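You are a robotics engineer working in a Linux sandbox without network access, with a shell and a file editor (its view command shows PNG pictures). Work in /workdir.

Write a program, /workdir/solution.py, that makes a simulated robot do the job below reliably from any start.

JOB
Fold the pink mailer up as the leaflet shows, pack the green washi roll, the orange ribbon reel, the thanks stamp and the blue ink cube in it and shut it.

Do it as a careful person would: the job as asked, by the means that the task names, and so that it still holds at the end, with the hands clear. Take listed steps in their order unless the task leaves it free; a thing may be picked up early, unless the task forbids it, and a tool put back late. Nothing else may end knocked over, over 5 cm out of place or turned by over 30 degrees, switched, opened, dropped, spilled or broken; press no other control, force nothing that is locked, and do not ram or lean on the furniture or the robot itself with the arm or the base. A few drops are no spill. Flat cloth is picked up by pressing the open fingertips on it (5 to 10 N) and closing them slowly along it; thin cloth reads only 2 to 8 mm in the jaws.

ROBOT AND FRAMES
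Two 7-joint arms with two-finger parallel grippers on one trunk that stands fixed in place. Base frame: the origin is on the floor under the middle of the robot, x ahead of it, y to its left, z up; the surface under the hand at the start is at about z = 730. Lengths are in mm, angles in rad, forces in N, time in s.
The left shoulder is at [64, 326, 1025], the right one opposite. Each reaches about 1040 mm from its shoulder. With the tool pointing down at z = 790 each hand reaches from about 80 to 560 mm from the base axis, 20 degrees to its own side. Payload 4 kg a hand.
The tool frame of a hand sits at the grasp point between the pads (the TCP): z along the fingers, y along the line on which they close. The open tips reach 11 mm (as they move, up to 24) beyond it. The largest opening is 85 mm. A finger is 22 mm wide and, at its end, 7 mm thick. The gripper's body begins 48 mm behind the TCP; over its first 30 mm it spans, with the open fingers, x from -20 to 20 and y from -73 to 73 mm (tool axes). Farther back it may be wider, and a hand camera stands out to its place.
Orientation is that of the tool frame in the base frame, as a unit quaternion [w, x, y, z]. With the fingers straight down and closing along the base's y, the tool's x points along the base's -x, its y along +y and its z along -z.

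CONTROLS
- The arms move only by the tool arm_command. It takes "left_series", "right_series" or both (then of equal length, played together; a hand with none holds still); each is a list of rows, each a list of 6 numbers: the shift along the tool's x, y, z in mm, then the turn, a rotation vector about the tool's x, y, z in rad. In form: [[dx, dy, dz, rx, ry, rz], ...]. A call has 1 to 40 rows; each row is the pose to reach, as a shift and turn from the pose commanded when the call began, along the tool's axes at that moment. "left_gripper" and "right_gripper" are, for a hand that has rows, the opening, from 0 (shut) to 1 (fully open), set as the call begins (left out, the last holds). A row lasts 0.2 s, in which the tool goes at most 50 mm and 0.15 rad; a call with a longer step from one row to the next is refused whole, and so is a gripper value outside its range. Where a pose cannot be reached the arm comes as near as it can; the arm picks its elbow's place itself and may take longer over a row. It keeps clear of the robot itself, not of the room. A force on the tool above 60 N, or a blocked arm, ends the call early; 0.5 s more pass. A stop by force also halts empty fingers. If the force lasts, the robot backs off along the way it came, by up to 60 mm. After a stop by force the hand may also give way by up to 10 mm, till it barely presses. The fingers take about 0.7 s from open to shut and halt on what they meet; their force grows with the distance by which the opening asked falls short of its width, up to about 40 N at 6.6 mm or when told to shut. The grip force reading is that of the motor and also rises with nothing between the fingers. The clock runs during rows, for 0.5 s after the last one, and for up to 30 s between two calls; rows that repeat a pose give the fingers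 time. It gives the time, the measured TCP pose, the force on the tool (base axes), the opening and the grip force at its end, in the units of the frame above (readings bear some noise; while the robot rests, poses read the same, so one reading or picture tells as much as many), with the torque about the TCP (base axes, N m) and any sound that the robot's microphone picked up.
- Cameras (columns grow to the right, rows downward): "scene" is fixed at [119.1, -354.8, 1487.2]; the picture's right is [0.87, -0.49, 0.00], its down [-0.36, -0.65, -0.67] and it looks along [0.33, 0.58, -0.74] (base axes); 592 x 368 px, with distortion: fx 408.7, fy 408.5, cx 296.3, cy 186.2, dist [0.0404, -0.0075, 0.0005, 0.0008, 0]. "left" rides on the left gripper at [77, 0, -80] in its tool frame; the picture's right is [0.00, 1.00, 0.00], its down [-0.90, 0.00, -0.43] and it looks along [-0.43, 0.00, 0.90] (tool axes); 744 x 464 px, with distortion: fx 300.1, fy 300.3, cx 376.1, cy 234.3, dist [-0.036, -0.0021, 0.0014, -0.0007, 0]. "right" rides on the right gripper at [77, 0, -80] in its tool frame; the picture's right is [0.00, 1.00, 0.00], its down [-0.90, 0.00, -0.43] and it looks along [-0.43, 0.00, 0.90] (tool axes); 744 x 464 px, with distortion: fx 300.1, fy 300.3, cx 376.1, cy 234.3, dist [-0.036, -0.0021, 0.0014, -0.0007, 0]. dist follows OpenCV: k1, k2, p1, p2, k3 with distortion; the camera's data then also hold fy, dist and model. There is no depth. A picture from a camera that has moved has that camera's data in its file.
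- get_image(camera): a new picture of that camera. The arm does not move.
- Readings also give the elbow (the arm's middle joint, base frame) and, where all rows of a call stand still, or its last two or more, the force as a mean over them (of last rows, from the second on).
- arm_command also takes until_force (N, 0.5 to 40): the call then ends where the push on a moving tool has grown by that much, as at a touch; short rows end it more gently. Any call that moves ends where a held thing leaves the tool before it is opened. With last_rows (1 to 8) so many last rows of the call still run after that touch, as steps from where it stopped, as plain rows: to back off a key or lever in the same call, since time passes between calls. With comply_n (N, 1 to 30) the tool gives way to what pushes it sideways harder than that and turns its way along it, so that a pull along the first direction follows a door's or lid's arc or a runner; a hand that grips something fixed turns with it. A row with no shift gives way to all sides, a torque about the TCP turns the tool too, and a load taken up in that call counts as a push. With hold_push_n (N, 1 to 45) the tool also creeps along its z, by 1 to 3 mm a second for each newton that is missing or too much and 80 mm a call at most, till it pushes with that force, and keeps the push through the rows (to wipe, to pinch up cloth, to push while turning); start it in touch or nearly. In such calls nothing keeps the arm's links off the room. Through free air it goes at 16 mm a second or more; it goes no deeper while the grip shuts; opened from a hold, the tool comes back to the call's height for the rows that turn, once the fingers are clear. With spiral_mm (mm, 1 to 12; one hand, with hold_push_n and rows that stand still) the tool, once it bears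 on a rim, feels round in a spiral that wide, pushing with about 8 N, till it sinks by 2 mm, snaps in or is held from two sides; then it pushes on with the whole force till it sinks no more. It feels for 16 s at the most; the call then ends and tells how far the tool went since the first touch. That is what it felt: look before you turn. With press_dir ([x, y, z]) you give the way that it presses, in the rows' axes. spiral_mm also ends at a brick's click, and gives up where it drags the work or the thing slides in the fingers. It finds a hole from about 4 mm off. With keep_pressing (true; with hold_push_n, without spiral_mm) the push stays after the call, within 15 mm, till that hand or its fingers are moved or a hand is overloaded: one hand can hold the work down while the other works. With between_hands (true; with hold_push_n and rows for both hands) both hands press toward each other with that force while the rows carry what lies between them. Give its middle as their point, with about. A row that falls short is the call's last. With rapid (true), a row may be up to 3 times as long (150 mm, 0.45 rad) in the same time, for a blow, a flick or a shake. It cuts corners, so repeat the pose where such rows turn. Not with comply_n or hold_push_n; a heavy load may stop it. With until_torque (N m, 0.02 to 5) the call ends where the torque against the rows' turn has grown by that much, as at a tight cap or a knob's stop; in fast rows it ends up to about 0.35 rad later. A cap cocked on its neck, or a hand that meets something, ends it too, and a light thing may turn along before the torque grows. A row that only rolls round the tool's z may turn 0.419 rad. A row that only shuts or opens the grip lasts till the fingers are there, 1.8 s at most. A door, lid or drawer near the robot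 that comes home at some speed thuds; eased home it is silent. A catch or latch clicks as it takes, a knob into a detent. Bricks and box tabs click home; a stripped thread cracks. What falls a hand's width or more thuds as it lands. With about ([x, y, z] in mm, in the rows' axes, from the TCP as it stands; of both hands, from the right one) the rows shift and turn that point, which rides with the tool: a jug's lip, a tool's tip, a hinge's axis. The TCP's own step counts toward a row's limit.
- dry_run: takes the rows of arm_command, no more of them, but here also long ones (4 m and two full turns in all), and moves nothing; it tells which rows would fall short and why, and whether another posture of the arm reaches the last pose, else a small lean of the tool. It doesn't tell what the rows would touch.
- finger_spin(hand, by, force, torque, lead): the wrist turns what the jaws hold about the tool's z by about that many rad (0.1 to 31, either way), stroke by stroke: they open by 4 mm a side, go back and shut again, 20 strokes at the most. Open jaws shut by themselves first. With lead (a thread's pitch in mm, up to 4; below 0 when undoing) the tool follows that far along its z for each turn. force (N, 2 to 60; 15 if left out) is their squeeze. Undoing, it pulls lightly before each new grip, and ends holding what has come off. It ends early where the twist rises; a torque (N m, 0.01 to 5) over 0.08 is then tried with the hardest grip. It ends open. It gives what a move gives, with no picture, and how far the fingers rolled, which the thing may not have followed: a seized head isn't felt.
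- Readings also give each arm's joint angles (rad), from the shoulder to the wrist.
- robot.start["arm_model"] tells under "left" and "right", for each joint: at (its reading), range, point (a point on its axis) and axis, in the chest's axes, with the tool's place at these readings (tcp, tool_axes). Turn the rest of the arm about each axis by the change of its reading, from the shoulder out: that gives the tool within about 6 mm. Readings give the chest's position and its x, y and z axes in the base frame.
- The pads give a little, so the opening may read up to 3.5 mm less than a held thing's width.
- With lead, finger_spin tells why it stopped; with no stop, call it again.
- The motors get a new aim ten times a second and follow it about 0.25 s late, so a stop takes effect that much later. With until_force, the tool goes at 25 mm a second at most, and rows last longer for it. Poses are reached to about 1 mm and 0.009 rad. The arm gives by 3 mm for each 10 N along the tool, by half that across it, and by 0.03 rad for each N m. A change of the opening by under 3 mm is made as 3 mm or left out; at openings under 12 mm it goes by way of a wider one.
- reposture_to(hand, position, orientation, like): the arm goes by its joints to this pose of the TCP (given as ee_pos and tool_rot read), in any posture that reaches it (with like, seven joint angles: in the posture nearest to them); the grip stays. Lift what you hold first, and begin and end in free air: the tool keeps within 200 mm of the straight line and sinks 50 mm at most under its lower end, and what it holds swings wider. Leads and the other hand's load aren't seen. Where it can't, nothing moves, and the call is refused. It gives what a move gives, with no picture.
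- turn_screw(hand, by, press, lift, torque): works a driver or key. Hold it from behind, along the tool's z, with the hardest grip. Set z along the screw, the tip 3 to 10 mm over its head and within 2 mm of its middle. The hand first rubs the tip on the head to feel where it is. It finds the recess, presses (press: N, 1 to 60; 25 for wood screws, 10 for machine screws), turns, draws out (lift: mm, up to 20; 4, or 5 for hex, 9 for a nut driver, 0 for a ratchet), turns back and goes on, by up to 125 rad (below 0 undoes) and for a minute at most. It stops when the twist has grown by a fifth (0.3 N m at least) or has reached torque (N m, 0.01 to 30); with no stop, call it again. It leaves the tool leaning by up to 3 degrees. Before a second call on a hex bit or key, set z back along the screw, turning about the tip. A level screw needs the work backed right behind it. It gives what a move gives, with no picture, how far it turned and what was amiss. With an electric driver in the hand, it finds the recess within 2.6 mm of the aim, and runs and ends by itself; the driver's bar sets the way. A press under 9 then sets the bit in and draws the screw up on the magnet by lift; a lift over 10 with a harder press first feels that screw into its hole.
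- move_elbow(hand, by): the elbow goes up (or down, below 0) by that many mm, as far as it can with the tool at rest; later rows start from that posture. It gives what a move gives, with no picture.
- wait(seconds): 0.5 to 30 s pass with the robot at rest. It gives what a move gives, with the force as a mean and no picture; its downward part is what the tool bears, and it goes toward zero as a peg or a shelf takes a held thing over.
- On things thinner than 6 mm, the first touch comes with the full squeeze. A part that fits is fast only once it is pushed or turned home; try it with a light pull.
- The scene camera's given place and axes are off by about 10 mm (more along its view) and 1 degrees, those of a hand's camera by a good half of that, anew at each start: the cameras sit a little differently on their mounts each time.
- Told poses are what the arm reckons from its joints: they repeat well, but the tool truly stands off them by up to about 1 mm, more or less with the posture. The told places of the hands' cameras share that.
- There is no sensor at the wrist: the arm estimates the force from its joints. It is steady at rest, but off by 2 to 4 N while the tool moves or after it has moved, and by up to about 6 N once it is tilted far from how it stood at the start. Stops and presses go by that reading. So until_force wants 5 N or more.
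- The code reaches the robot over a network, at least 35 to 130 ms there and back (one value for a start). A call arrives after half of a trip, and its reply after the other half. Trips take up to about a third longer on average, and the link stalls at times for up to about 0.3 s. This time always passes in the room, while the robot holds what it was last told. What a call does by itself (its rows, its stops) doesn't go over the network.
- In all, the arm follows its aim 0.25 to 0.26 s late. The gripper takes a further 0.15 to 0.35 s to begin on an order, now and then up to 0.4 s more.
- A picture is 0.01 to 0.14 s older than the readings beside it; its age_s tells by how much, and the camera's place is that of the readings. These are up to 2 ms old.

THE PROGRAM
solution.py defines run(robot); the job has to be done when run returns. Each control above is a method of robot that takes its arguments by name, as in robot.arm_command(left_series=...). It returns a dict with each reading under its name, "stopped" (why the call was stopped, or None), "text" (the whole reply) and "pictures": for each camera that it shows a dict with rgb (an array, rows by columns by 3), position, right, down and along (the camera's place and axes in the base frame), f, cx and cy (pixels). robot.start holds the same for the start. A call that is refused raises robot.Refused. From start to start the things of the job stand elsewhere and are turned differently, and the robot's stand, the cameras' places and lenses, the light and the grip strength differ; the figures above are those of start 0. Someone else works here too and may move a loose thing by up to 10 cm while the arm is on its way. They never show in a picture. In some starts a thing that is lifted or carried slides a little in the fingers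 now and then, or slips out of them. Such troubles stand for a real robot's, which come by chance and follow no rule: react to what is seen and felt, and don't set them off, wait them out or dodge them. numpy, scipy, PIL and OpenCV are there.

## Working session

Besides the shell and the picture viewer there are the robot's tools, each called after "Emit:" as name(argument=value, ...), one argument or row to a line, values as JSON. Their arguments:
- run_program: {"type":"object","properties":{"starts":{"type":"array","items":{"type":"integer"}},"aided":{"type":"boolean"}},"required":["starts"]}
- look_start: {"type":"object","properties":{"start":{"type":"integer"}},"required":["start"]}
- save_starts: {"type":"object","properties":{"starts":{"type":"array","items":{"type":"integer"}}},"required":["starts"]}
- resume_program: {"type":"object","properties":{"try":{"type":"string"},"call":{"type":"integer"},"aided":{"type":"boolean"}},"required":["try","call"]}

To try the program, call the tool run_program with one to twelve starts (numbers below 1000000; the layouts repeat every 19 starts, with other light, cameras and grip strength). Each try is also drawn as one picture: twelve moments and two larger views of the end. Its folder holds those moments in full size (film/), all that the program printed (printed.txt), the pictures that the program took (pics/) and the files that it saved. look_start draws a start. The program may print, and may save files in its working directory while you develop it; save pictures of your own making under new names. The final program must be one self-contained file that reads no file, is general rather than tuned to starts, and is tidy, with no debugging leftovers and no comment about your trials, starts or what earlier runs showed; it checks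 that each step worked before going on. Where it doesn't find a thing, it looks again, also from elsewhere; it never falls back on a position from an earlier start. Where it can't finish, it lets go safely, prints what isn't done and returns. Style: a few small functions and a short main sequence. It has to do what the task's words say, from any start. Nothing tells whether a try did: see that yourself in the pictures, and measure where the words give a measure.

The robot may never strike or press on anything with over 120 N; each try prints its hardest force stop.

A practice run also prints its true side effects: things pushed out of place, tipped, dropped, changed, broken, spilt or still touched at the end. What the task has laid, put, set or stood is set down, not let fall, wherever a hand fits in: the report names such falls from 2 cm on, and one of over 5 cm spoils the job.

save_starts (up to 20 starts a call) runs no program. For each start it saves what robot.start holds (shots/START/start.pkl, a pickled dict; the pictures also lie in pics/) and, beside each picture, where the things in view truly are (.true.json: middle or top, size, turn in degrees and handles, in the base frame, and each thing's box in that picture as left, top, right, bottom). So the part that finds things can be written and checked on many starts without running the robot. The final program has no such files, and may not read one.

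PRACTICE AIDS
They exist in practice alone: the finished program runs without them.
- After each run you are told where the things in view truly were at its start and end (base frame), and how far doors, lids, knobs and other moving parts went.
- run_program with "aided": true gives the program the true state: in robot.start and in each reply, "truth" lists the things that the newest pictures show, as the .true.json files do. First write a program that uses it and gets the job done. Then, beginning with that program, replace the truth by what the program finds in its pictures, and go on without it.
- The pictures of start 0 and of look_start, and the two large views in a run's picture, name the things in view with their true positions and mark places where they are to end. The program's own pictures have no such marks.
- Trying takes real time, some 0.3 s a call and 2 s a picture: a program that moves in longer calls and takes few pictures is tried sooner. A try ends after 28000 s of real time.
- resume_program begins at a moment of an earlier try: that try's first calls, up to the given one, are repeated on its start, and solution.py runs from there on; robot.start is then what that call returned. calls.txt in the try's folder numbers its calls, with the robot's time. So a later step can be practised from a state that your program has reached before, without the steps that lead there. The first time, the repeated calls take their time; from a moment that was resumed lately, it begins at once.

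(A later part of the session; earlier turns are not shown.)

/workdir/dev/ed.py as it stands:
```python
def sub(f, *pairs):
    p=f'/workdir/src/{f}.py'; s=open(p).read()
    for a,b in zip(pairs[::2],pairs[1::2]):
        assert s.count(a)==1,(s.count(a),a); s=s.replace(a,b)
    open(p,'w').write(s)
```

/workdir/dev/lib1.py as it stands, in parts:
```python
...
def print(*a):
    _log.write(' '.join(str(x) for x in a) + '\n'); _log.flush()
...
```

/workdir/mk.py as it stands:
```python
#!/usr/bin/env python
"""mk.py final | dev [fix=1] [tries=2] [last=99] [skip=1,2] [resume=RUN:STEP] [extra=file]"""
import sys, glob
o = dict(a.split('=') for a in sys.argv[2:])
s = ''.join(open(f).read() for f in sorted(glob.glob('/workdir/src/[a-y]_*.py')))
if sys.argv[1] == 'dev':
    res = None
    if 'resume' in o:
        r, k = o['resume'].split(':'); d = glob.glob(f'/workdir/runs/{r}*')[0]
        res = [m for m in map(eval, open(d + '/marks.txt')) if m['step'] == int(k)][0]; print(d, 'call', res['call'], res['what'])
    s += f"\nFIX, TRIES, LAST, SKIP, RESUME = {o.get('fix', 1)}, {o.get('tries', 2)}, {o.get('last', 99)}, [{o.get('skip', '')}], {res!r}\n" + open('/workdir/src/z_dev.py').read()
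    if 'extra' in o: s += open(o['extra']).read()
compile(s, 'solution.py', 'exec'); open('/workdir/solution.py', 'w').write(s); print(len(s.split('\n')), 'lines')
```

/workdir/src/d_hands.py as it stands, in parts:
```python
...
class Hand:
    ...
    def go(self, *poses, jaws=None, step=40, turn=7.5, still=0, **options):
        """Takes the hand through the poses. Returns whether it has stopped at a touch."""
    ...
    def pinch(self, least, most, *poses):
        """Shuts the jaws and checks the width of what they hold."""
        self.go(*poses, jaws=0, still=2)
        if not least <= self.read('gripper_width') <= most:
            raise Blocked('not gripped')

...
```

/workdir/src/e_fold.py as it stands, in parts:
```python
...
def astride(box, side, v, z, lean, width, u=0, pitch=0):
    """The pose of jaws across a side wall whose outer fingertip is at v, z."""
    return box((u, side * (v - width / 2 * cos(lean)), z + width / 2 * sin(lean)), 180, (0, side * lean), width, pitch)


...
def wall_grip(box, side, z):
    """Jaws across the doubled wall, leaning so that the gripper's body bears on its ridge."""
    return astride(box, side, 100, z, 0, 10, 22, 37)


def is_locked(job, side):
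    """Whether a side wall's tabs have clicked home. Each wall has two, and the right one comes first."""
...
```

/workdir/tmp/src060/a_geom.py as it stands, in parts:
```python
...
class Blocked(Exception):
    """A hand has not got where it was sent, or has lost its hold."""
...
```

```bash
cd /workdir && python dev/s.py '064_start327' 13 90; cat dev/s.py; ls runs | tail -20
```

```text
== 064_start327
STEP 13 lock the right wall try 1 t=265 real=570
140 t268 r(0,-154,43;181) e(0,1,0) F(-2,1,0) H(-1,1,26) w85 |
141 t270 r(0,-121,42;181) F(-2,1,0) H(-1,1,26) w85 |
142 t273 r(0,-96,62;181) e(0,1,0) F(-1,2,0) H(-1,1,26) w85 | F=60 B=57 Ro=46
143 t274 r(0,-148,118;181) e(0,0,-1) F(0,4,0) H(-1,1,24) w85 | Ro=42
144 t276 r(0,-160,99;181) F(-3,4,1) H(-1,1,24) w44 |
145 t278 l(4,12,124;181) e(-2,-2,-1) F(0,1,0) |
146 t286 l(0,111,115;-89) e(0,1,-1) F(-1,0,1) |
147 t287 l(0,111,66;-89) F(0,0,2) w85 |
148 t289 l(2,110,51;-89) e(1,1,3) F(0,2,9) w88 |
149 t291 r(21,-98,66;176) e(0,0,-1) F(-1,1,1) w45 | box(0,0,2) y0 RFe=82 RBe=81 Ro=74 Ri=83
150 t293 l(2,106,51;-89) e(2,1,2) F(0,-1,7) w75 | box(0,0,2) y1 LFe=77 LBe=73 RFe=85 RBe=83
151 t294 l(1,101,51;-89) e(1,1,2) F(-1,-2,5) w62 | box(0,0,2) y0 LFe=83 LBe=78 RBe=85
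152 t295 l(1,97,48;-89) e(1,0,2) F(0,-1,7) w47 | box(0,0,2) y0 LFe=88 LBe=83 RFe=88 RBe=87
153 t296 l(2,94,46;-89) e(2,1,4) F(1,1,11) w35 | box(0,0,2) y0 LFe=91 LBe=86
154 t300 r(24,-78,30;181) e(1,0,5) F(1,-4,8) w46 | RFe=90 RBe=90 Ro=90 Rt=10 Ri=128
155 t302 r(23,-83,30;181) e(1,1,4) F(1,0,5) w32 | Ri=138
156 t303 r(23,-86,29;181) e(1,3,3) F(0,3,3) w26 | Rt=17
157 t304 r(22,-90,30;181) e(0,3,3) F(1,5,3) w20 | box(-1,0,1) y0 Rt=31 Ri=133
158 t306 r(22,-93,30;181) e(0,2,3) F(0,3,6) w14 | box(-1,0,1) y0 Rt=44 Ri=128
BLOCKED not gripped
159 t309 l(1,94,50;-89) e(1,1,8) F(1,0,5) w52 | box(-1,0,1) y0 LBe=83 Rt=58 Ri=122
160 t310 l(-2,98,91;-89) F(-2,0,0) w49 | box(0,1,2) y0 LFe=86
161 t312 r(22,-95,27;181) F(-2,0,2) w24 | box(-1,-7,1) y0 LFe=73 LBe=68 Lo=18 Rt=44 Ri=117
162 t314 r(-8,-95,67;181) F(0,3,-1) w24 | box(-22,-13,21) y-5 t12 Rt=42
163 t315 r(-8,-95,110;181) F(1,1,-1) w25 | box(-30,-24,47) y0 t23
164 t318 r(-34,-169,209;178) e(0,0,-1) F(-1,2,-3) w30 | box(-83,-88,184) y9 t31 F=81 B=81 Li=43 Rt=37 Ri=111
165 t318 l(-2,98,109;-89) e(0,0,-1) F(-1,-1,1) w49 | box(-83,-85,192) y9 t31 Lt=-3 Ri=116
166 t326 l(-26,170,209;183) e(0,0,-1) F(0,1,0) w49 | box(-84,-83,197) y5 t39 Li=54 Ri=113
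167 t327 r(-34,-169,210;178) F(1,0,0) w25 | box(-84,-83,197) y5 t39
168 t328 r(-34,-169,210;178) F(1,0,0) w25 | box(-84,-83,197) y5 t39
LOOK 170 n=[1, 13] at(414.4,314.3,1.2)  err(82.4,84.3,-4.8) F-18 B-19 RFe-18 RBe-19 Ro-44 Rt-36 Ri-53
STEP 13 lock the right wall try 2 t=328 real=702
171 t330 r(-34,-169,210;178) F(1,0,0) w25 | box(-84,-83,197) y5 t39
172 t331 r(-34,-168,190;178) e(0,1,0) F(-2,2,1) w25 | box(-84,-82,177) y5 t39
173 t333 l(6,19,130;182) e(1,5,0) F(1,9,2) | box(-83,-92,162) y4 t38 LBe=89 Lo=4 Li=122 Lw=-3 Rt=31
174 t334 l(4,14,9;181) e(-1,0,-1) F(-1,3,3) | box(-84,-111,116) y8 t41 LBe=97 Lo=0 Lt=5 Li=114 Ro=86 Rt=14 Ri=107
175 t336 l(4,14,3;181) e(-1,0,-7) F(-4,3,27) | box(-85,-112,115) y8 t42 LBe=96 Li=111 RFe=88 RBe=88
LOOK 177 n=[0, 12] at(414.4,314.3,1.2)  err(82.4,113.3,-7.8) LBe-26 Lo+21 Li-53 RFe-16 RBe-18 Ro-40 Rt-14 Ri-46
BLOCKED the mailer is not seen
178 t340 r(-34,-169,189;177) e(0,1,-1) F(0,0,2) H(-4,2,26) w52 | box(-88,-114,102) y11 t43 LBe=71 Lo=16 Li=100 Lw=-2 RFe=78 RBe=77 Ro=66 Rt=23 Ri=78
179 t341 r(-43,-192,233;177) e(0,0,-1) F(0,2,0) H(-5,2,25) w52 | box(-73,-155,52) y11 t52 F=64 B=54 lid=-2 LBe=68 Lo=2 Lt=1 Li=72 RFe=72
180 t342 l(-5,34,39;182) e(-2,1,0) F(1,0,1) | box(-67,-152,55) y11 t56 B=56 Li=69 Ri=74
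181 t342 r(-43,-191,233;177) e(0,1,-1) F(0,1,-2) w52 | box(-67,-152,55) y11 t56
182 t344 r(-33,-169,230;177) F(-2,3,-1) w52 | box(-67,-152,55) y11 t56
183 t345 l(-5,34,111;182) e(0,1,1) F(-1,1,2) | box(-67,-152,55) y11 t56
184 t347 l(-26,172,230;182) e(0,1,0) F(0,-1,0) | box(-67,-152,55) y11 t56 RBe=70 Ro=49
185 t347 r(-34,-169,230;177) F(-3,2,-1) w52 | box(-67,-152,55) y11 t56
186 t348 r(-34,-169,230;177) F(-3,2,0) w52 | box(-67,-152,55) y11 t56
LOOK 188 n=[20, 54] at(418.3,169.1,11.5)  err(67.3,8.1,-0.5) Lo+20 Li-11 Rt-24 Ri-14
STEP 13 lock the right wall try 3 t=348 real=749
189 t351 r(-38,-17,230;177) F(-3,2,-1) w52 | box(-68,5,55) y0 t56
190 t352 r(-64,-161,190;177) F(0,3,1) w52 | box(-68,5,55) y0 t56
191 t355 l(5,14,132;191) e(0,0,2) F(-1,1,-1) | box(-68,5,55) y0 t56
192 t357 l(7,15,15;192) e(2,1,5) F(-1,-1,10) | box(-42,6,37) y-2 t34 F=85 B=52 RFe=82 Ro=44
193 t359 l(7,14,13;192) e(2,0,3) F(-3,2,26) | box(-44,6,33) y-2 t30 F=90 Lo=6 RFe=87
LOOK 195 n=[2, 50] at(418.3,169.1,11.5)  err(44.3,3.1,1.5) F-32 Lo+15 RFe-15 Ri-14
BLOCKED the mailer is not seen
196 t361 r(-63,-160,190;177) F(-1,2,2) H(-2,1,26) w67 | box(-44,6,33) y-2 t30
197 t363 r(-76,-182,232;177) e(0,0,-1) F(1,4,0) H(-3,1,26) w67 | box(-44,6,33) y-2 t30
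198 t364 l(-3,34,48;191) e(-3,1,-1) F(-1,-1,2) | box(-39,12,49) y0 t48 F=62 B=50 LFe=67 Lo=2 RFe=73
199 t365 r(-76,-181,232;177) e(0,1,-1) F(0,3,0) w67 | box(-39,12,49) y0 t48
200 t366 r(-63,-160,249;177) e(0,1,-1) F(0,3,0) w67 | box(-39,12,49) y0 t48
201 t367 l(-4,34,110;191) F(-1,0,0) | box(-37,13,50) y0 t49 LFe=62
202 t369 l(3,172,250;182) e(-2,-1,0) F(-1,-1,1) | box(-37,13,50) y0 t49
203 t369 r(-63,-160,249;177) e(0,1,-1) F(0,3,0) w67 | box(-37,13,50) y0 t49
204 t370 r(-63,-160,249;177) e(0,1,-1) F(0,3,0) w67 | box(-37,13,50) y0 t49
LOOK 206 n=[56, 44] at(440.4,186.7,12.0)  err(61.4,12.7,-0.0) LFe+11 Lo+20 Li-11 Rt-24 Ri-14
STEP 13 lock the right wall try 4 t=370 real=789
207 t372 r(-90,-172,249;177) e(0,1,-1) F(0,3,0) w67 | box(-63,0,50) y0 t49
208 t373 r(-65,-159,190;177) e(0,1,0) F(0,0,1) w67 | box(-63,0,50) y0 t49
209 t374 l(5,14,129;192) e(0,0,-1) F(0,0,0) | box(-63,0,50) y0 t49
210 t376 l(5,14,10;192) F(0,-2,0) | box(-35,0,1) y-8 F=64
211 t378 l(5,15,5;192) e(0,1,-5) F(-3,-1,25) | box(-35,0,1) y-8
LOOK 213 n=[27, 142] at(406.4,179.1,4.0)  err(0.4,0.1,-0.0) LFe+11 Lo+21 Li-11 Ri-14
214 t380 r(0,-148,119;184) e(0,1,0) F(-1,2,0) H(-3,-1,25) w67 | Ro=42
215 t382 r(0,-159,99;184) e(0,1,0) F(0,2,1) H(-3,-1,25) w44 |
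216 t383 l(38,20,122;192) e(-1,-1,-3) F(-1,-1,0) |
217 t392 l(0,110,116;-86) e(0,-1,0) F(-1,1,1) |
218 t393 l(0,110,66;-86) e(-1,0,0) F(-1,0,1) w85 |
219 t394 l(1,109,51;-86) e(1,1,3) F(-1,2,9) w87 | box(0,0,2) y0
220 t397 r(21,-97,67;179) e(1,1,0) F(-2,0,0) w44 | box(0,0,3) y0 t1 RFe=83 RBe=89 Ro=73 Rt=26 Ri=69
221 t398 l(1,105,51;-86) e(0,0,2) F(-1,1,7) w75 | box(-1,0,3) y0 t1 LFe=68 LBe=71 RFe=85 RBe=82
222 t400 l(1,101,51;-86) e(1,0,2) F(0,0,7) w61 | box(-1,0,3) y0 t1 LFe=74 LBe=76 RFe=87 RBe=84
223 t401 l(1,96,49;-86) e(1,0,3) F(-1,0,7) w48 | box(-1,0,2) y0 t1 LFe=79 LBe=80 RFe=88 RBe=86
224 t403 l(1,92,45;-86) e(1,-1,3) F(-1,2,7) w35 | box(-1,0,2) y0 LFe=82 LBe=84 Lo=0 RBe=88
225 t409 r(24,-77,27;184) e(0,1,1) F(0,-3,6) w44 | box(-1,1,1) y0 RFe=90 RBe=90 Ro=90 Rt=37 Ri=104
226 t410 r(23,-83,26;184) e(0,1,0) F(-2,-1,1) w32 | box(0,1,1) y0 Rt=39 Ri=114
227 t412 r(23,-88,26;184) e(1,1,-1) F(0,1,-1) w22 | box(0,1,2) y0 Ri=122
228 t415 r(23,-92,26;184) e(1,1,-1) F(-1,1,-1) w16 | box(0,-1,2) y0 LFe=79 LBe=82 Rt=46 Ri=125  !! stopped in row 2 (right hand): the held thing left the tool; cmd=meas
#!/usr/bin/env python
"""s.py RUNGLOB STEPS [maxlines]: the log's lines of these steps (a-b,c); 'sum' = looks and failures only"""
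import sys,glob,re
for d in sorted(glob.glob(f'/workdir/runs/{sys.argv[1]}*')):
    print('==',d.split('/')[-1]); n=0; step=-1; want=set(); out=[]
    if sys.argv[2]!='sum':
        for p in sys.argv[2].split(','): a,*b=p.split('-'); want|=set(range(int(a),int((b or [a])[0])+1))
    for l in open(d+'/log.txt'):
        l=l.rstrip()
        if l.startswith('STEP'): step=int(l.split()[1])
        if step in want: out.append(re.sub(r'(?<![\d.])-0(?![.\d])','0',l.strip()).replace(' e(0,0,0)','').replace('| box(0,0,1) y0','|')[:190])
        elif not want and re.search('FAILED|BLOCKED|GAVE|FIXED|REFUSED|Error|END|limit|blocked|reach',l): out.append(f'[{step}] '+l.strip()[:170])
    print('\n'.join(out[:int(sys.argv[3]) if len(sys.argv)>3 else 999]))
062_start310
062_start311
062_start312
062_start313
062_start314
062_start315
063_start224
064_start222
064_start322
064_start323
064_start325
064_start326
064_start327
064_start328
064_start329
065_start221
065_start322
065_start326
065_start327
065_start328
```

```bash
cd /workdir && for s in 222 323 325 328 329; do python dev/s.py 064_start$s 13-14 | grep -E "==|Ri=|Rt=|Li=|Lt=|click|STEP" | cut -c1-150 | tail -n +1 | head -32; done
```

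```text
== 064_start222
STEP 13 lock the right wall try 1 t=240 real=526
128 t248 r(0,-96,61;183) e(0,1,0) F(-3,0,-4) H(-3,1,27) w85 | F=59 B=57 Ro=47 Rt=0
135 t265 r(21,-97,66;178) e(0,0,-1) F(-2,-3,-5) w44 | box(-1,0,2) y0 t1 RFe=82 RBe=81 Ro=74 Rt=2 Ri=86
141 t277 r(24,-79,31;183) e(1,-1,5) F(-3,-8,5) w45 | box(-1,1,1) y0 Ro=90 Rt=10 Ri=129
142 t278 r(23,-83,30;183) e(1,1,4) F(0,-5,3) w32 | box(-1,1,1) y0 Ri=139
143 t279 r(21,-88,29;183) e(-1,1,2) F(-2,-2,2) w25 | box(-1,0,1) y0 Rt=22 Ri=136
144 t281 r(21,-92,28;183) e(-1,1,1) F(-2,-1,1) w18 | box(-1,-1,1) y0 Rt=37 Ri=131
145 t282 r(22,-97,27;183) e(0,-2,0) F(-3,-4,0) w9 | box(-1,-1,1) y0 Lo=18 Rt=56 Ri=124
147 t285 r(23,-95,20;183) e(1,0,9) F(-4,-6,11) w11 | box(-1,-1,1) y0 Ri=122
148 t286 r(23,-96,18;183) e(1,0,10) F(-5,-7,14) w10 | box(-1,-1,1) y0 Rt=58
149 t287 r(22,-96,18;183) e(0,2,13) F(-5,-5,17) w10 | box(-1,-1,1) y0 Rt=64 Ri=115
151 t289 r(22,-97,17;183) e(0,4,18) F(-3,-5,1) w10 | box(0,-1,1) y0 Rt=62 Ri=118  !! stopped in row 2 (right hand): the held thing left the tool; cmd=
152 t291 r(23,-97,16;183) e(1,4,17) F(-7,-8,26) w11 | box(0,-1,1) y0 Rt=80 Ri=100  !! heard: click, click
153 t292 r(23,-97,16;183) e(1,6,20) F(-6,-7,29) w12 | box(0,-1,1) y0 Rt=83 Ri=98
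154 t293 r(23,-98,15;184) e(1,8,22) F(-7,-9,31) w12 | box(0,-1,1) y0 Rt=90 Ri=91
158 t299 r(22,-95,19;183) F(-1,-2,-2) w22 | Rt=88
STEP 14 lock the left wall try 1 t=311 real=673
165 t317 r(-28,-95,38;183) e(0,0,2) F(-1,-1,-2) w10 | box(0,0,2) y-1 Ri=93
176 t336 l(20,98,66;185) e(0,0,-1) F(0,1,3) w44 | box(-1,-2,2) y0 LFe=88 LBe=88 Lo=71 Li=85
177 t340 l(23,79,26;180) e(-1,1,0) F(-3,0,4) w44 | box(-2,-2,2) y0 LFe=90 LBe=90 Lo=90 Lt=9 Li=134
178 t341 l(22,84,25;180) e(-1,0,-1) F(-2,-1,1) w31 | box(-2,-1,2) y1 Lt=13 Li=140
179 t342 l(22,87,26;180) e(0,-2,-1) F(-3,-6,2) w24 | box(-2,0,2) y0 Lt=25 Li=135
180 t344 l(22,91,26;180) e(0,-2,-1) F(-2,-5,1) w17 | box(-2,0,2) y0 Lt=40 Li=129
181 t345 l(22,95,26;180) e(0,0,-1) F(-2,-5,0) w9 | box(-2,0,2) y0 Lt=56 Li=123
182 t347 l(22,94,24;180) e(0,-1,0) F(-1,-4,1) w10 | box(-2,-1,2) y1 Li=121
183 t348 l(22,94,18;180) e(0,-1,7) F(-2,-3,1) w10 | box(-2,-1,2) y1 Lt=58  !! stopped in row 3 (left hand): the held thing left the tool; cmd=meas
184 t349 l(22,94,17;180) e(0,-1,6) F(-6,-5,16) w10 | box(-2,-1,2) y0 Lt=60 Li=119
185 t350 l(22,95,15;180) e(0,-1,7) F(-5,-6,18) w10 | box(-2,-1,1) y0 Lt=82 Li=99  !! heard: click, click
186 t351 l(22,95,15;180) e(0,0,10) F(-6,-4,23) w10 | box(-2,-1,1) y0 Lt=84 Li=96
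187 t352 l(22,95,15;180) e(0,0,13) F(-9,-5,31) w10 | box(-2,-1,1) y0 Lt=88 Li=92
188 t353 l(22,95,14;180) e(0,0,15) F(-9,-3,36) w11 | box(-2,-1,1) y0 Lt=91 Li=89
== 064_start323
STEP 13 lock the right wall try 1 t=234 real=539
135 t260 r(21,-98,66;177) e(1,0,-1) F(1,-2,-2) w44 | box(0,-2,2) y0 t1 RFe=83 RBe=82 Ro=74 Ri=84
140 t269 r(25,-80,30;182) e(1,-2,4) F(-1,-4,5) w46 | box(0,-1,1) y0 RFe=90 RBe=90 Ro=90 Rt=10 Ri=129
141 t270 r(24,-85,29;183) e(1,-1,3) F(2,-4,4) w31 | box(0,-1,1) y0 Ri=141
142 t272 r(24,-88,29;182) e(1,1,2) F(3,-1,2) w25 | box(0,-1,1) y0 Rt=20 Ri=137
143 t273 r(23,-92,29;182) e(1,1,2) F(3,1,4) w18 | box(0,-1,1) y0 Rt=34 Ri=131
144 t275 r(23,-95,28;182) e(1,0,1) F(3,0,3) w11 | box(0,-1,1) y0 Rt=50 Ri=126
145 t276 r(23,-95,23;182) e(1,0,-1) F(1,0,-2) w14 | box(1,-2,2) y1 Rt=48
146 t278 r(24,-96,18;182) e(2,-1,7) F(0,-2,11) w12 | box(1,-2,1) y1 Rt=54 Ri=123
147 t278 r(24,-96,18;182) e(2,0,10) F(-1,-4,16) w11 | box(1,-2,1) y1 Rt=56
148 t279 r(23,-97,17;182) e(1,2,12) F(-3,-3,17) w10 | box(1,-2,1) y1 Rt=59 Ri=120
149 t280 r(23,-97,16;182) e(1,2,14) F(1,-4,24) w10 | box(1,-2,1) y1 Rt=65 Ri=115
151 t282 r(23,-98,16;182) e(1,7,20) F(-3,-5,30) w11 | box(1,-2,1) y1 Rt=68 Ri=112
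153 t283 r(23,-98,16;183) e(1,10,26) F(-4,-3,37) w11 | box(1,-2,1) y1 Rt=69 Ri=111
156 t286 r(23,-98,13;183) e(1,14,32) F(-4,2,46) w12 | box(1,-2,1) y1 Rt=84 Ri=96  !! heard: click, click
STEP 14 lock the left wall try 1 t=301 real=681
177 t323 l(20,98,67;185) F(1,0,0) w44 | box(-1,-1,2) y-1 LFe=88 LBe=88 Lo=73 Li=83
178 t327 l(23,79,27;180) e(-1,1,1) F(0,0,5) w45 | box(-1,-1,2) y0 LFe=90 LBe=90 Lo=90 Lt=9 Li=133
179 t328 l(22,84,26;180) F(-2,-2,2) w32 | box(-1,0,2) y0 Lt=11 Li=140
180 t329 l(22,88,26;181) e(0,-1,-1) F(-2,-5,0) w25 | box(-2,1,2) y0 Lt=23 Li=136
181 t330 l(22,92,27;180) e(0,-1,0) F(-3,-5,1) w18 | box(-1,1,2) y0 Lt=37 Li=130
182 t332 l(22,95,26;180) e(0,0,-1) F(1,-2,1) w9 | box(-2,0,2) y0 Lt=56 Li=123
183 t333 l(22,94,23;180) e(0,-1,-1) F(-2,-4,2) w12 | box(-1,0,2) y0 Lt=53
184 t336 l(22,95,18;181) e(0,0,7) F(-2,-3,2) w9 | box(-1,0,2) y0 Lt=62 Li=118  !! stopped in row 3 (left hand): the held thing left the tool; cmd=meas
185 t337 l(22,95,17;181) e(0,0,6) F(-2,-4,16) w9 | box(-1,0,2) y0 Lt=70 Li=110
186 t337 l(22,95,16;181) e(0,0,8) F(-2,-4,21) w10 | box(-1,0,2) y0 Lt=81 Li=99  !! heard: click, click
187 t338 l(23,95,15;181) e(1,0,10) F(-3,-4,28) w10 | box(-1,0,2) y0 Lt=86 Li=94
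188 t339 l(23,96,15;180) e(1,0,13) F(-4,-5,33) w10 | box(-1,0,1) y0 Lt=89 Li=92
189 t340 l(22,96,14;180) e(0,0,15) F(-5,-3,38) w10 | box(-1,0,1) y0 Lt=92 Li=88
190 t341 l(22,96,18;181) e(0,1,-1) F(-1,-3,-1) w10 | box(-1,1,4) y0 Rt=82 Ri=98
== 064_start325
STEP 13 lock the right wall try 1 t=243 real=556
135 t268 r(21,-97,66;177) e(0,1,-1) F(1,-2,-1) w44 | box(-3,-1,2) y1 RFe=83 RBe=82 Ro=75 Ri=81
140 t278 r(24,-79,29;181) e(0,-1,4) F(0,-6,7) w45 | box(-3,0,1) y0 RFe=90 RBe=90 Ro=90 Rt=10 Ri=129
141 t279 r(23,-85,29;181) e(1,-1,3) F(1,-5,4) w31 | box(-3,0,1) y0 Ri=140
142 t281 r(23,-88,30;181) e(1,1,3) F(3,-2,4) w24 | box(-3,0,1) y0 Rt=22 Ri=136
143 t282 r(23,-92,30;181) e(1,1,3) F(3,0,4) w17 | box(-3,0,1) y0 Rt=37 Ri=131
144 t284 r(23,-95,28;181) e(1,0,1) F(4,-3,2) w10 | box(-3,0,1) y0 Rt=53 Ri=125
145 t286 r(21,-95,25;181) e(-1,0,1) F(0,-2,2) w11 | box(-3,0,1) y0 Ri=123
146 t287 r(22,-95,18;181) e(0,0,7) F(1,-4,12) w10 | box(-3,0,1) y0 Rt=56
147 t288 r(22,-95,18;181) e(0,1,10) F(-1,-7,16) w10 | box(-3,0,1) y0 Rt=58 Ri=120
148 t289 r(22,-95,17;181) e(0,3,12) F(0,-5,19) w9 | box(-3,0,1) y0 Rt=65 Ri=115
151 t292 r(22,-95,16;182) e(0,9,20) F(2,-4,3) w10 | box(-3,1,1) y0 Rt=63 Ri=117  !! stopped in row 2 (right hand): the held thing left the tool; cmd=m
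152 t294 r(22,-95,14;182) e(0,8,18) F(1,-1,26) w11 | box(-3,1,1) y0 Rt=83 Ri=98  !! heard: click, click
153 t295 r(23,-96,14;182) e(1,8,21) F(-2,-6,33) w11 | box(-3,1,1) y0 Rt=88 Ri=92
155 t296 r(23,-96,14;182) e(1,11,27) F(-2,-3,39) w11 | box(-3,1,1) y0 Rt=90 Ri=90
STEP 14 lock the left wall try 1 t=311 real=696
175 t333 l(21,98,67;185) F(0,4,1) w45 | box(-2,-3,2) y-1 LFe=88 LBe=88 Lo=72 Li=83
176 t337 l(23,79,27;180) e(-1,1,1) F(2,5,6) w45 | box(-3,-3,2) y-1 LFe=90 LBe=90 Lo=90 Lt=10 Li=132
177 t339 l(22,84,26;180) F(0,2,2) w31 | box(-3,-3,2) y0 Lt=13 Li=139
178 t340 l(22,89,26;181) F(2,-1,3) w24 | box(-3,-2,2) y0 Lt=26 Li=134
179 t341 l(22,92,27;180) e(0,-1,0) F(0,-2,2) w16 | box(-3,-1,2) y0 Lt=40 Li=129
180 t342 l(22,95,26;181) e(0,0,-1) F(0,-1,0) w9 | box(-3,-2,2) y0 Lt=56 Li=123
181 t344 l(22,95,24;180) F(1,-1,1) w10 | box(-3,-2,2) y-1 Lt=54
182 t346 l(22,95,18;180) e(0,0,7) F(0,0,4) w9 | box(-3,-2,2) y-1 Lt=63 Li=117  !! stopped in row 3 (left hand): the held thing left the tool; cmd=meas
183 t347 l(22,95,17;181) e(0,0,6) F(-1,0,17) w9 | box(-3,-2,2) y-1 Lt=72 Li=108
184 t348 l(22,95,16;180) e(0,-1,8) F(-2,-3,23) w9 | box(-3,-2,1) y-1 Lt=81 Li=99  !! heard: click, click
185 t349 l(22,95,15;180) e(0,0,10) F(-3,0,27) w10 | box(-3,-2,1) y-1 Lt=86 Li=95
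186 t350 l(22,96,15;180) e(0,0,13) F(-3,-1,32) w10 | box(-3,-2,1) y-1 Lt=88 Li=93
187 t350 l(23,96,14;180) e(1,0,15) F(-6,-2,38) w11 | box(-3,-2,1) y-1 Lt=91 Li=89
188 t352 l(22,96,17;181) e(0,1,-2) F(2,-1,0) w10 | box(-3,-1,3) y-1 t1 Ri=92
== 064_start328
STEP 13 lock the right wall try 1 t=247 real=528
142 t274 r(21,-98,66;177) e(0,0,-1) F(-1,0,0) w44 | box(-2,0,2) y0 RFe=82 RBe=81 Ro=73 Rt=2 Ri=84
147 t282 r(24,-78,30;181) e(1,0,4) F(-1,-5,8) w45 | box(-1,0,1) y0 RFe=90 RBe=90 Ro=90 Rt=10 Ri=129
148 t284 r(24,-83,30;181) e(1,1,4) F(0,-3,7) w33 | box(-1,0,1) y0 Ri=138
149 t285 r(22,-87,28;181) e(-1,2,1) F(-2,2,3) w25 | box(-2,0,1) y0 Rt=21 Ri=137
150 t286 r(21,-90,28;182) e(-1,3,1) F(-1,5,4) w20 | box(-2,0,1) y0 Rt=32 Ri=133
151 t288 r(21,-94,26;181) e(-1,1,-1) F(-3,2,3) w11 | box(-2,0,1) y0 Rt=50 Ri=126
152 t290 r(23,-95,22;181) e(1,0,-2) F(0,3,3) w18 | box(-2,0,1) y0 Ri=123
153 t291 r(22,-95,22;181) e(0,0,11) F(0,1,2) w11 | box(-2,-1,1) y0 Rt=53  !! stopped in row 1 (right hand): the held thing left the tool; cmd=meas
154 t292 r(23,-95,19;181) e(1,0,8) F(-3,-5,13) w11 | box(-2,-1,1) y0 Rt=56
155 t293 r(23,-95,18;181) e(1,3,10) F(-1,-1,16) w10 | box(-2,-1,1) y0 Rt=58 Ri=120
156 t294 r(23,-96,17;181) e(1,5,12) F(1,0,18) w10 | box(-2,-1,1) y0 Rt=67 Ri=113
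157 t295 r(23,-96,15;181) e(1,6,13) F(-2,1,21) w10 | box(-2,-1,1) y0 Rt=80 Ri=101  !! heard: click, click
159 t296 r(23,-96,14;182) e(1,8,18) F(-2,-1,29) w10 | box(-2,-1,1) y0 Rt=87 Ri=93
160 t298 r(22,-97,14;182) e(0,10,21) F(-1,-3,2) w10 | box(-1,-1,2) y0 LBe=86 Rt=89  !! stopped in row 1 (right hand): the held thing left the tool; cm
161 t300 r(23,-97,14;182) e(1,9,21) F(-4,-2,32) w11 | box(-1,-1,1) y0 Rt=91 Ri=89
163 t301 r(23,-97,14;182) e(1,14,27) F(-5,1,38) w11 | box(-1,-1,1) y0 Rt=94 Ri=87
STEP 14 lock the left wall try 1 t=316 real=669
183 t340 l(21,98,67;185) e(1,0,0) F(2,3,2) w44 | box(0,0,3) y-1 LFe=88 LBe=88 Lo=74 Li=82
184 t344 l(24,79,29;181) e(0,1,3) F(1,5,8) w45 | box(-1,-1,2) y0 LBe=90 Lo=90 Lt=10 Li=130
185 t346 l(23,84,26;181) F(1,1,3) w32 | box(-1,-1,2) y0 Li=140
186 t347 l(23,88,26;181) e(0,-1,0) F(0,-4,0) w26 | box(-1,1,2) y0 LFe=90 Lt=21 Li=136 Rt=92 Ri=88
187 t348 l(22,92,27;181) e(0,-1,0) F(0,-3,0) w19 | box(-1,1,2) y0 Lt=35 Li=131
188 t349 l(23,95,26;181) e(1,0,-1) F(-1,-2,2) w10 | box(-1,0,2) y0 Lt=54 Li=124
189 t351 l(23,95,24;181) e(1,0,0) F(2,-2,1) w12 | box(-1,1,2) y0 Lt=51
190 t352 l(24,95,18;181) e(2,0,7) F(-1,-2,18) w11 | box(-1,0,2) y0 Lt=56 Li=122
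191 t353 l(23,96,17;181) e(1,0,9) F(-1,-2,22) w10 | box(-1,0,2) y0 Lt=66 Li=114
192 t354 l(23,96,15;181) e(1,0,10) F(-3,-1,25) w10 | box(-1,0,2) y0 Lt=81 Li=99  !! heard: click, click
193 t354 l(23,96,14;181) e(1,-1,12) F(-3,-3,30) w11 | box(-1,0,2) y0 Lt=88 Li=93
194 t356 l(23,96,14;181) e(1,-1,15) F(-5,-3,34) w11 | box(-1,0,1) y0 Lt=90 Li=90
195 t356 l(23,97,13;180) e(1,0,17) F(-8,-1,40) w11 | box(-1,0,1) y0 Lt=94 Li=87
== 064_start329
STEP 13 lock the right wall try 1 t=246 real=571
135 t273 r(20,-98,66;177) e(0,0,-1) F(2,0,-3) w44 | box(0,-1,2) y0 RFe=82 RBe=81 Ro=74 Ri=84
140 t283 r(24,-79,30;182) e(1,-1,4) F(-2,-7,6) w45 | box(0,-1,1) y0 RFe=90 RBe=90 Ro=90 Rt=10 Ri=130
141 t285 r(23,-84,30;182) e(1,0,3) F(0,-4,4) w33 | box(0,-1,1) y0 Ri=140
142 t286 r(21,-88,28;182) e(-1,1,1) F(-2,0,1) w25 | box(0,-1,1) y0 Rt=21 Ri=137
143 t287 r(21,-90,28;182) e(-1,3,1) F(-1,3,0) w19 | box(0,-1,1) y0 Rt=33 Ri=132
144 t289 r(21,-95,27;182) e(-1,0,0) F(-2,1,1) w10 | box(0,-1,1) y0 Rt=53 Ri=124
145 t291 r(22,-95,23;182) e(0,0,-1) F(-1,2,-1) w12 | box(0,-2,2) y0 Rt=51
146 t292 r(23,-95,19;182) e(1,0,8) F(-3,-2,11) w11 | box(0,-2,1) y0 Rt=55 Ri=122
147 t293 r(23,-96,18;182) e(1,2,10) F(-4,-3,15) w10 | box(0,-2,1) y0 Rt=58 Ri=121
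148 t295 r(23,-97,17;182) e(1,3,12) F(0,0,2) w10 | box(0,-2,1) y0 Rt=60  !! stopped in row 2 (right hand): the held thing left the tool; cmd=meas
149 t296 r(23,-97,16;182) e(1,3,11) F(-1,1,18) w10 | box(0,-2,1) y0 Rt=77 Ri=103
150 t298 r(23,-97,15;182) e(1,3,13) F(0,0,3) w10 | box(0,-2,1) y0 LFe=88 LBe=86 Rt=80 Ri=100  !! heard: click, click !! stopped in row 1 (right hand):
152 t300 r(23,-97,14;182) e(1,6,15) F(-2,-1,26) w10 | box(0,-2,1) y0 Rt=87 Ri=94
154 t302 r(23,-98,14;182) e(1,9,21) F(-4,-2,34) w11 | box(0,-2,1) y0 Rt=91 Ri=89
STEP 14 lock the left wall try 1 t=318 real=726
176 t341 l(21,98,67;185) e(1,0,0) F(0,1,-2) w44 | box(1,-1,2) y0 LFe=88 LBe=88 Lo=73 Li=82
177 t345 l(24,79,29;180) e(1,1,4) F(3,0,10) w44 | box(0,-1,2) y0 LFe=90 LBe=90 Lo=90 Lt=8 Li=132
178 t346 l(22,83,28;180) e(0,-1,1) F(0,1,4) w30 | box(0,-1,2) y0 Lt=12 Li=140
179 t348 l(22,88,28;180) e(0,-1,1) F(0,-3,1) w24 | box(0,0,2) y0 Lt=25 Li=135
180 t349 l(23,91,28;180) e(1,-2,1) F(0,-4,-1) w17 | box(0,0,2) y0 Lt=38 Li=130
181 t350 l(23,94,27;180) e(1,-1,0) F(0,-2,-1) w9 | box(0,-1,2) y0 Lt=56 Li=123
183 t354 l(23,94,18;180) e(1,-1,7) F(-1,-2,18) w10 | box(0,0,2) y0 Lt=58 Li=120
184 t354 l(23,95,16;180) e(1,-1,8) F(-5,-3,19) w10 | box(0,0,2) y0 Lt=77 Li=104
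185 t355 l(23,95,15;180) e(1,-1,10) F(-6,-3,24) w10 | box(0,0,2) y0 Lt=81 Li=99  !! heard: click, click
186 t357 l(22,95,15;180) e(0,-2,13) F(-1,0,2) w10 | box(0,-1,2) y0 Lt=87 Li=94  !! stopped in row 1 (left hand): the held thing left the tool; cmd=mea
187 t358 l(23,95,14;180) e(1,-1,12) F(-5,-4,31) w10 | box(1,0,1) y0 Lt=89 Li=92
188 t360 l(22,95,14;179) e(0,-1,15) F(-1,-1,5) w10 | box(0,0,2) y0 Lt=92 Li=88  !! stopped in row 1 (left hand): the held thing left the tool; cmd=mea
```

```bash
cd /workdir && python dev/s.py '064_start327' 13-14 | tail -n +89 | head -60; cat dev/ed.py
```

```text
226 t410 r(23,-83,26;184) e(0,1,0) F(-2,-1,1) w32 | box(0,1,1) y0 Rt=39 Ri=114
227 t412 r(23,-88,26;184) e(1,1,-1) F(0,1,-1) w22 | box(0,1,2) y0 Ri=122
228 t415 r(23,-92,26;184) e(1,1,-1) F(-1,1,-1) w16 | box(0,-1,2) y0 LFe=79 LBe=82 Rt=46 Ri=125  !! stopped in row 2 (right hand): the held thing left the tool; cmd=meas
229 t416 r(22,-92,28;184) e(0,1,1) F(-1,-1,-1) w16 | box(0,-1,3) y0 t1
230 t418 r(21,-94,27;184) e(-1,1,0) F(0,-2,-1) w9 | box(-1,1,3) y0 t1 LFe=81 LBe=83 Rt=57 Ri=122
231 t420 r(21,-92,25;184) e(-1,3,1) F(0,3,-1) w11 | box(-1,1,2) y0 Rt=54
232 t421 r(22,-93,18;184) e(0,2,7) F(-1,-1,16) w10 | box(0,1,1) y0 Rt=57
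233 t422 r(22,-94,17;184) e(0,3,9) F(-1,1,16) w9 | box(0,1,1) y0 Rt=64 Ri=116
234 t424 r(22,-94,17;184) e(0,4,12) F(0,2,3) w9 | LBe=81  !! stopped in row 1 (right hand): the held thing left the tool; cmd=meas
235 t425 r(22,-94,15;184) e(0,4,10) F(-3,3,23) w10 | Rt=81 Ri=100  !! heard: click, click
236 t426 r(22,-94,14;184) e(0,4,12) F(-4,0,27) w10 | Rt=86 Ri=94
237 t426 r(22,-95,14;184) e(0,6,15) F(-4,0,32) w10 | Rt=89 Ri=91
238 t427 r(22,-95,13;184) e(0,7,17) F(-5,-1,37) w10 | Rt=93 Ri=88
239 t429 r(22,-95,18;184) e(0,0,-1) F(0,-1,-2) w10 | box(0,-1,3) y0 t1 LFe=79
240 t430 r(22,-95,18;184) e(0,1,0) F(0,0,0) w22 | box(0,-1,1) y0 LBe=80
241 t433 r(-43,-167,190;178) e(-1,1,0) F(-1,1,0) w22 | box(0,-1,1) y0 F=91 B=88 lid=0
242 t434 l(1,93,109;-86) e(0,0,-1) F(1,-1,1) w32 | box(0,-1,1) y0 LFe=73 LBe=68
243 t442 l(-18,172,190;183) F(0,-2,1) w32 | box(0,-1,1) y0
LOOK 245 n=[231, 207] at(406.2,177.9,3.8) LFe=80 LBe=75 err(0.2,-0.1,-0.2) LFe+7 LBe+7
STEP 14 lock the left wall try 1 t=442 real=921
246 t445 r(-28,-93,36;184) e(0,2,0) F(-1,0,3) w34 |
247 t447 r(-28,-94,36;184) e(0,1,0) F(-2,0,2) w10 | box(0,1,1) y0 Rt=91 Ri=89
248 t449 r(59,13,36;180) F(-1,-2,0) w10 | box(92,106,2) y-4
249 t449 l(-116,59,190;182) F(0,-3,0) w32 | box(0,1,2) y0
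250 t451 l(-30,170,189;182) e(0,0,-1) F(2,0,1) w32 | box(-1,1,2) y0
LOOK 252 n=[223, 45] at(491.8,290.5,0.1)  err(0.8,-0.5,0.1)
253 t454 l(0,156,43;180) F(0,1,0) w85 | box(-1,1,2) y0
254 t455 l(0,125,42;180) e(0,4,0) F(0,6,1) w85 | box(0,-3,1) y0 Lt=6 Li=114
255 t459 l(1,103,70;180) e(1,6,9) F(-1,5,20) w85 | box(-1,1,2) y0 Li=78
256 t460 l(0,148,118;180) e(0,0,-1) F(-1,0,1) w85 | box(-1,1,2) y0 Li=72
257 t462 l(0,160,99;180) e(0,0,-1) F(0,0,1) w44 | box(-1,1,2) y0 Lt=-1
258 t464 l(20,98,67;185) F(0,1,2) w45 | box(0,0,2) y0 Lo=6 Li=127
259 t468 l(23,79,25;180) e(-1,1,-1) F(-3,-1,-1) w44 | box(0,1,2) y0 LBe=85 Lo=0 Lt=1
260 t469 l(22,85,26;180) e(0,1,-1) F(-3,-1,0) w32 | box(0,1,2) y0 Li=72
261 t471 l(22,89,26;180) e(0,0,-1) F(-2,-2,0) w22 | box(0,1,2) y0
262 t472 l(22,93,26;180) e(0,0,-1) F(-1,-3,0) w14 | box(0,1,2) y0
263 t473 l(22,95,26;180) e(0,0,-1) F(-1,-4,0) w3 | box(0,1,2) y0 LBe=90
BLOCKED not gripped
264 t475 l(22,95,27;180) F(-2,-3,0) w18 | box(-1,0,2) y0 LBe=82
265 t478 l(2,96,55;180) e(10,1,-12) F(-1,-2,-1) w18 | box(-1,1,2) y0 LFe=68 LBe=68  !! left hand out of reach, approached as far as the arm can: row 2 (row 2: joint 4, 5 at its end (1 is at 
266 t479 r(-28,-94,36;180) e(0,1,0) F(0,1,2) w24 | box(-1,1,1) y0 Rt=89
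267 t480 r(-46,-95,84;180) e(-1,0,1) F(0,2,0) w24 | box(-1,1,1) y0
268 t481 r(-45,-95,110;180) e(0,1,0) F(1,0,1) w24 | box(-1,1,1) y0
269 t482 r(-31,-170,210;178) e(-1,0,0) F(-1,0,-1) w24 | box(-1,1,1) y0
270 t483 l(1,95,110;180) e(-1,-1,0) F(-1,-2,0) w18 | box(-1,1,1) y0
271 t486 l(-29,170,210;182) e(1,0,0) F(0,0,0) w18 | box(-1,1,1) y0
272 t487 r(-31,-169,210;178) e(-1,1,0) F(-2,1,1) w24 | box(-1,1,1) y0
273 t488 r(-31,-169,210;178) e(-1,1,0) F(-2,1,1) w24 | box(-1,1,1) y0
LOOK 275 n=[217, 207] at(491.8,291.1,-0.0)  err(0.8,0.1,-0.0) LFe+12
STEP 14 lock the left wall try 2 t=488 real=1012
276 t491 r(-28,-93,37;180) e(0,2,1) F(-1,1,1) w34 | box(-1,0,1) y0
277 t493 r(-28,-94,36;180) e(0,1,0) F(0,1,0) w10 | box(0,1,2) y0 Ri=91
278 t494 r(-28,-95,36;180) e(-1,1,0) F(-1,2,0) w10 | box(0,0,2) y0
279 t494 l(-30,170,210;182) e(0,-1,0) F(0,0,0) w18 | box(0,1,2) y0
280 t496 l(-30,170,190;182) F(0,0,2) w18 | box(0,1,2) y0
LOOK 282 n=[211, 45] at(492.4,288.8,-0.2)  err(0.4,-2.2,-0.2)
283 t499 l(0,155,44;179) e(0,-1,0) F(1,2,1) w85 | box(0,2,2) y0
284 t500 l(1,125,42;180) e(1,3,0) F(2,5,3) w85 | box(1,-2,2) y0 Lt=6 Li=122
285 t503 l(1,103,70;180) e(1,6,9) F(-2,5,19) w85 | box(0,1,2) y0 LFe=73 Li=76
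286 t504 l(0,148,119;180) e(0,-1,0) F(0,-2,-2) w85 | box(0,1,2) y0 Li=72
def sub(f, *pairs):
    p=f'/workdir/src/{f}.py'; s=open(p).read()
    for a,b in zip(pairs[::2],pairs[1::2]):
        assert s.count(a)==1,(s.count(a),a); s=s.replace(a,b)
    open(p,'w').write(s)
```

```bash
cd /workdir && python - <<'E'
import glob
for d in sorted(glob.glob('runs/06[04]_*')+glob.glob('runs/059*')):
    try: M={m['step']:m for m in map(eval,open(d+'/marks.txt'))}
    except Exception as e: continue
    if 14 in M and 13 in M:
        a,b=M[13]['truth'],M[14]['truth']
        print(d, 'before R: Ro %.0f Ri %.0f Lo %.0f Li %.0f F %.0f B %.0f ears %.0f %.0f %.0f %.0f| before L: Lo %.0f Li %.0f'%(a['right_outer'],a['right_inner'],a['left_outer'],a['left_inner'],a['front'],a['back'],a['right_front_ear'],a['right_back_ear'],a['left_front_ear'],a['left_back_ear'],b['left_outer'],b['left_inner']))
E
```

```text
runs/060_start210 before R: Ro 19 Ri 61 Lo 19 Li 59 F 62 B 59 ears 72 68 69 69| before L: Lo 18 Li 59
runs/060_start218 before R: Ro 19 Ri 60 Lo 19 Li 59 F 62 B 60 ears 71 72 72 68| before L: Lo 19 Li 59
runs/060_start220 before R: Ro 20 Ri 59 Lo 20 Li 59 F 62 B 59 ears 69 69 68 68| before L: Lo 19 Li 59
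runs/060_start221 before R: Ro 20 Ri 59 Lo 19 Li 59 F 62 B 60 ears 70 69 72 68| before L: Lo 19 Li 59
runs/060_start222 before R: Ro 20 Ri 61 Lo 19 Li 59 F 64 B 60 ears 72 70 72 68| before L: Lo 18 Li 60
runs/060_start224 before R: Ro 20 Ri 60 Lo 19 Li 59 F 62 B 60 ears 70 68 72 68| before L: Lo 18 Li 59
runs/060_start225 before R: Ro 19 Ri 60 Lo 19 Li 59 F 63 B 60 ears 70 69 72 68| before L: Lo 18 Li 59
runs/060_start226 before R: Ro 19 Ri 62 Lo 19 Li 58 F 61 B 61 ears 69 71 72 68| before L: Lo 19 Li 58
runs/064_start222 before R: Ro 20 Ri 61 Lo 19 Li 60 F 63 B 60 ears 69 69 68 68| before L: Lo 18 Li 60
runs/064_start323 before R: Ro 19 Ri 61 Lo 20 Li 59 F 62 B 59 ears 69 71 69 68| before L: Lo 18 Li 59
runs/064_start325 before R: Ro 20 Ri 60 Lo 19 Li 59 F 62 B 60 ears 69 72 73 69| before L: Lo 19 Li 59
runs/064_start327 before R: Ro 20 Ri 59 Lo 19 Li 59 F 62 B 60 ears 72 71 72 68| before L: Lo 1 Li 69
runs/064_start328 before R: Ro 19 Ri 60 Lo 20 Li 59 F 62 B 60 ears 69 71 73 68| before L: Lo 19 Li 59
runs/064_start329 before R: Ro 19 Ri 62 Lo 19 Li 59 F 62 B 59 ears 70 70 70 68| before L: Lo 18 Li 60
```

```bash
cd /workdir && python - <<'E'
import sys; sys.path.insert(0,'dev')
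from ed import sub
sub('e_fold','''    for jaws in (32, 22, 14):
        hand.go(astride(box, side, 100, 27, 0, jaws, 22, 37), jaws=jaws, still=1)
    for _ in range(3):
        if not is_locked(job, side):
            hand.pinch(7, 14, wall_grip(box, side, 27))
            press_tabs(job, side)
''','''    with suppress(Blocked):
        for jaws in (32, 22, 14):
            hand.go(astride(box, side, 100, 27, 0, jaws, 22, 37), jaws=jaws, still=1)
        for _ in range(3):
            if not is_locked(job, side):
                hand.pinch(7, 22, wall_grip(box, side, 27))
                press_tabs(job, side)
''')
E
cat > tmp/x_noclick.py <<'E'

_pt = press_tabs
def press_tabs(job, side):
    if job.attempt == 0: raise Blocked('test')
    _pt(job, side)
E
./mk.py dev fix=0 tries=3 last=15 resume=064_start327:13 extra=tmp/x_noclick.py
```

```text
/workdir/runs/064_start327 call 139 lock the right wall
1223 lines
```

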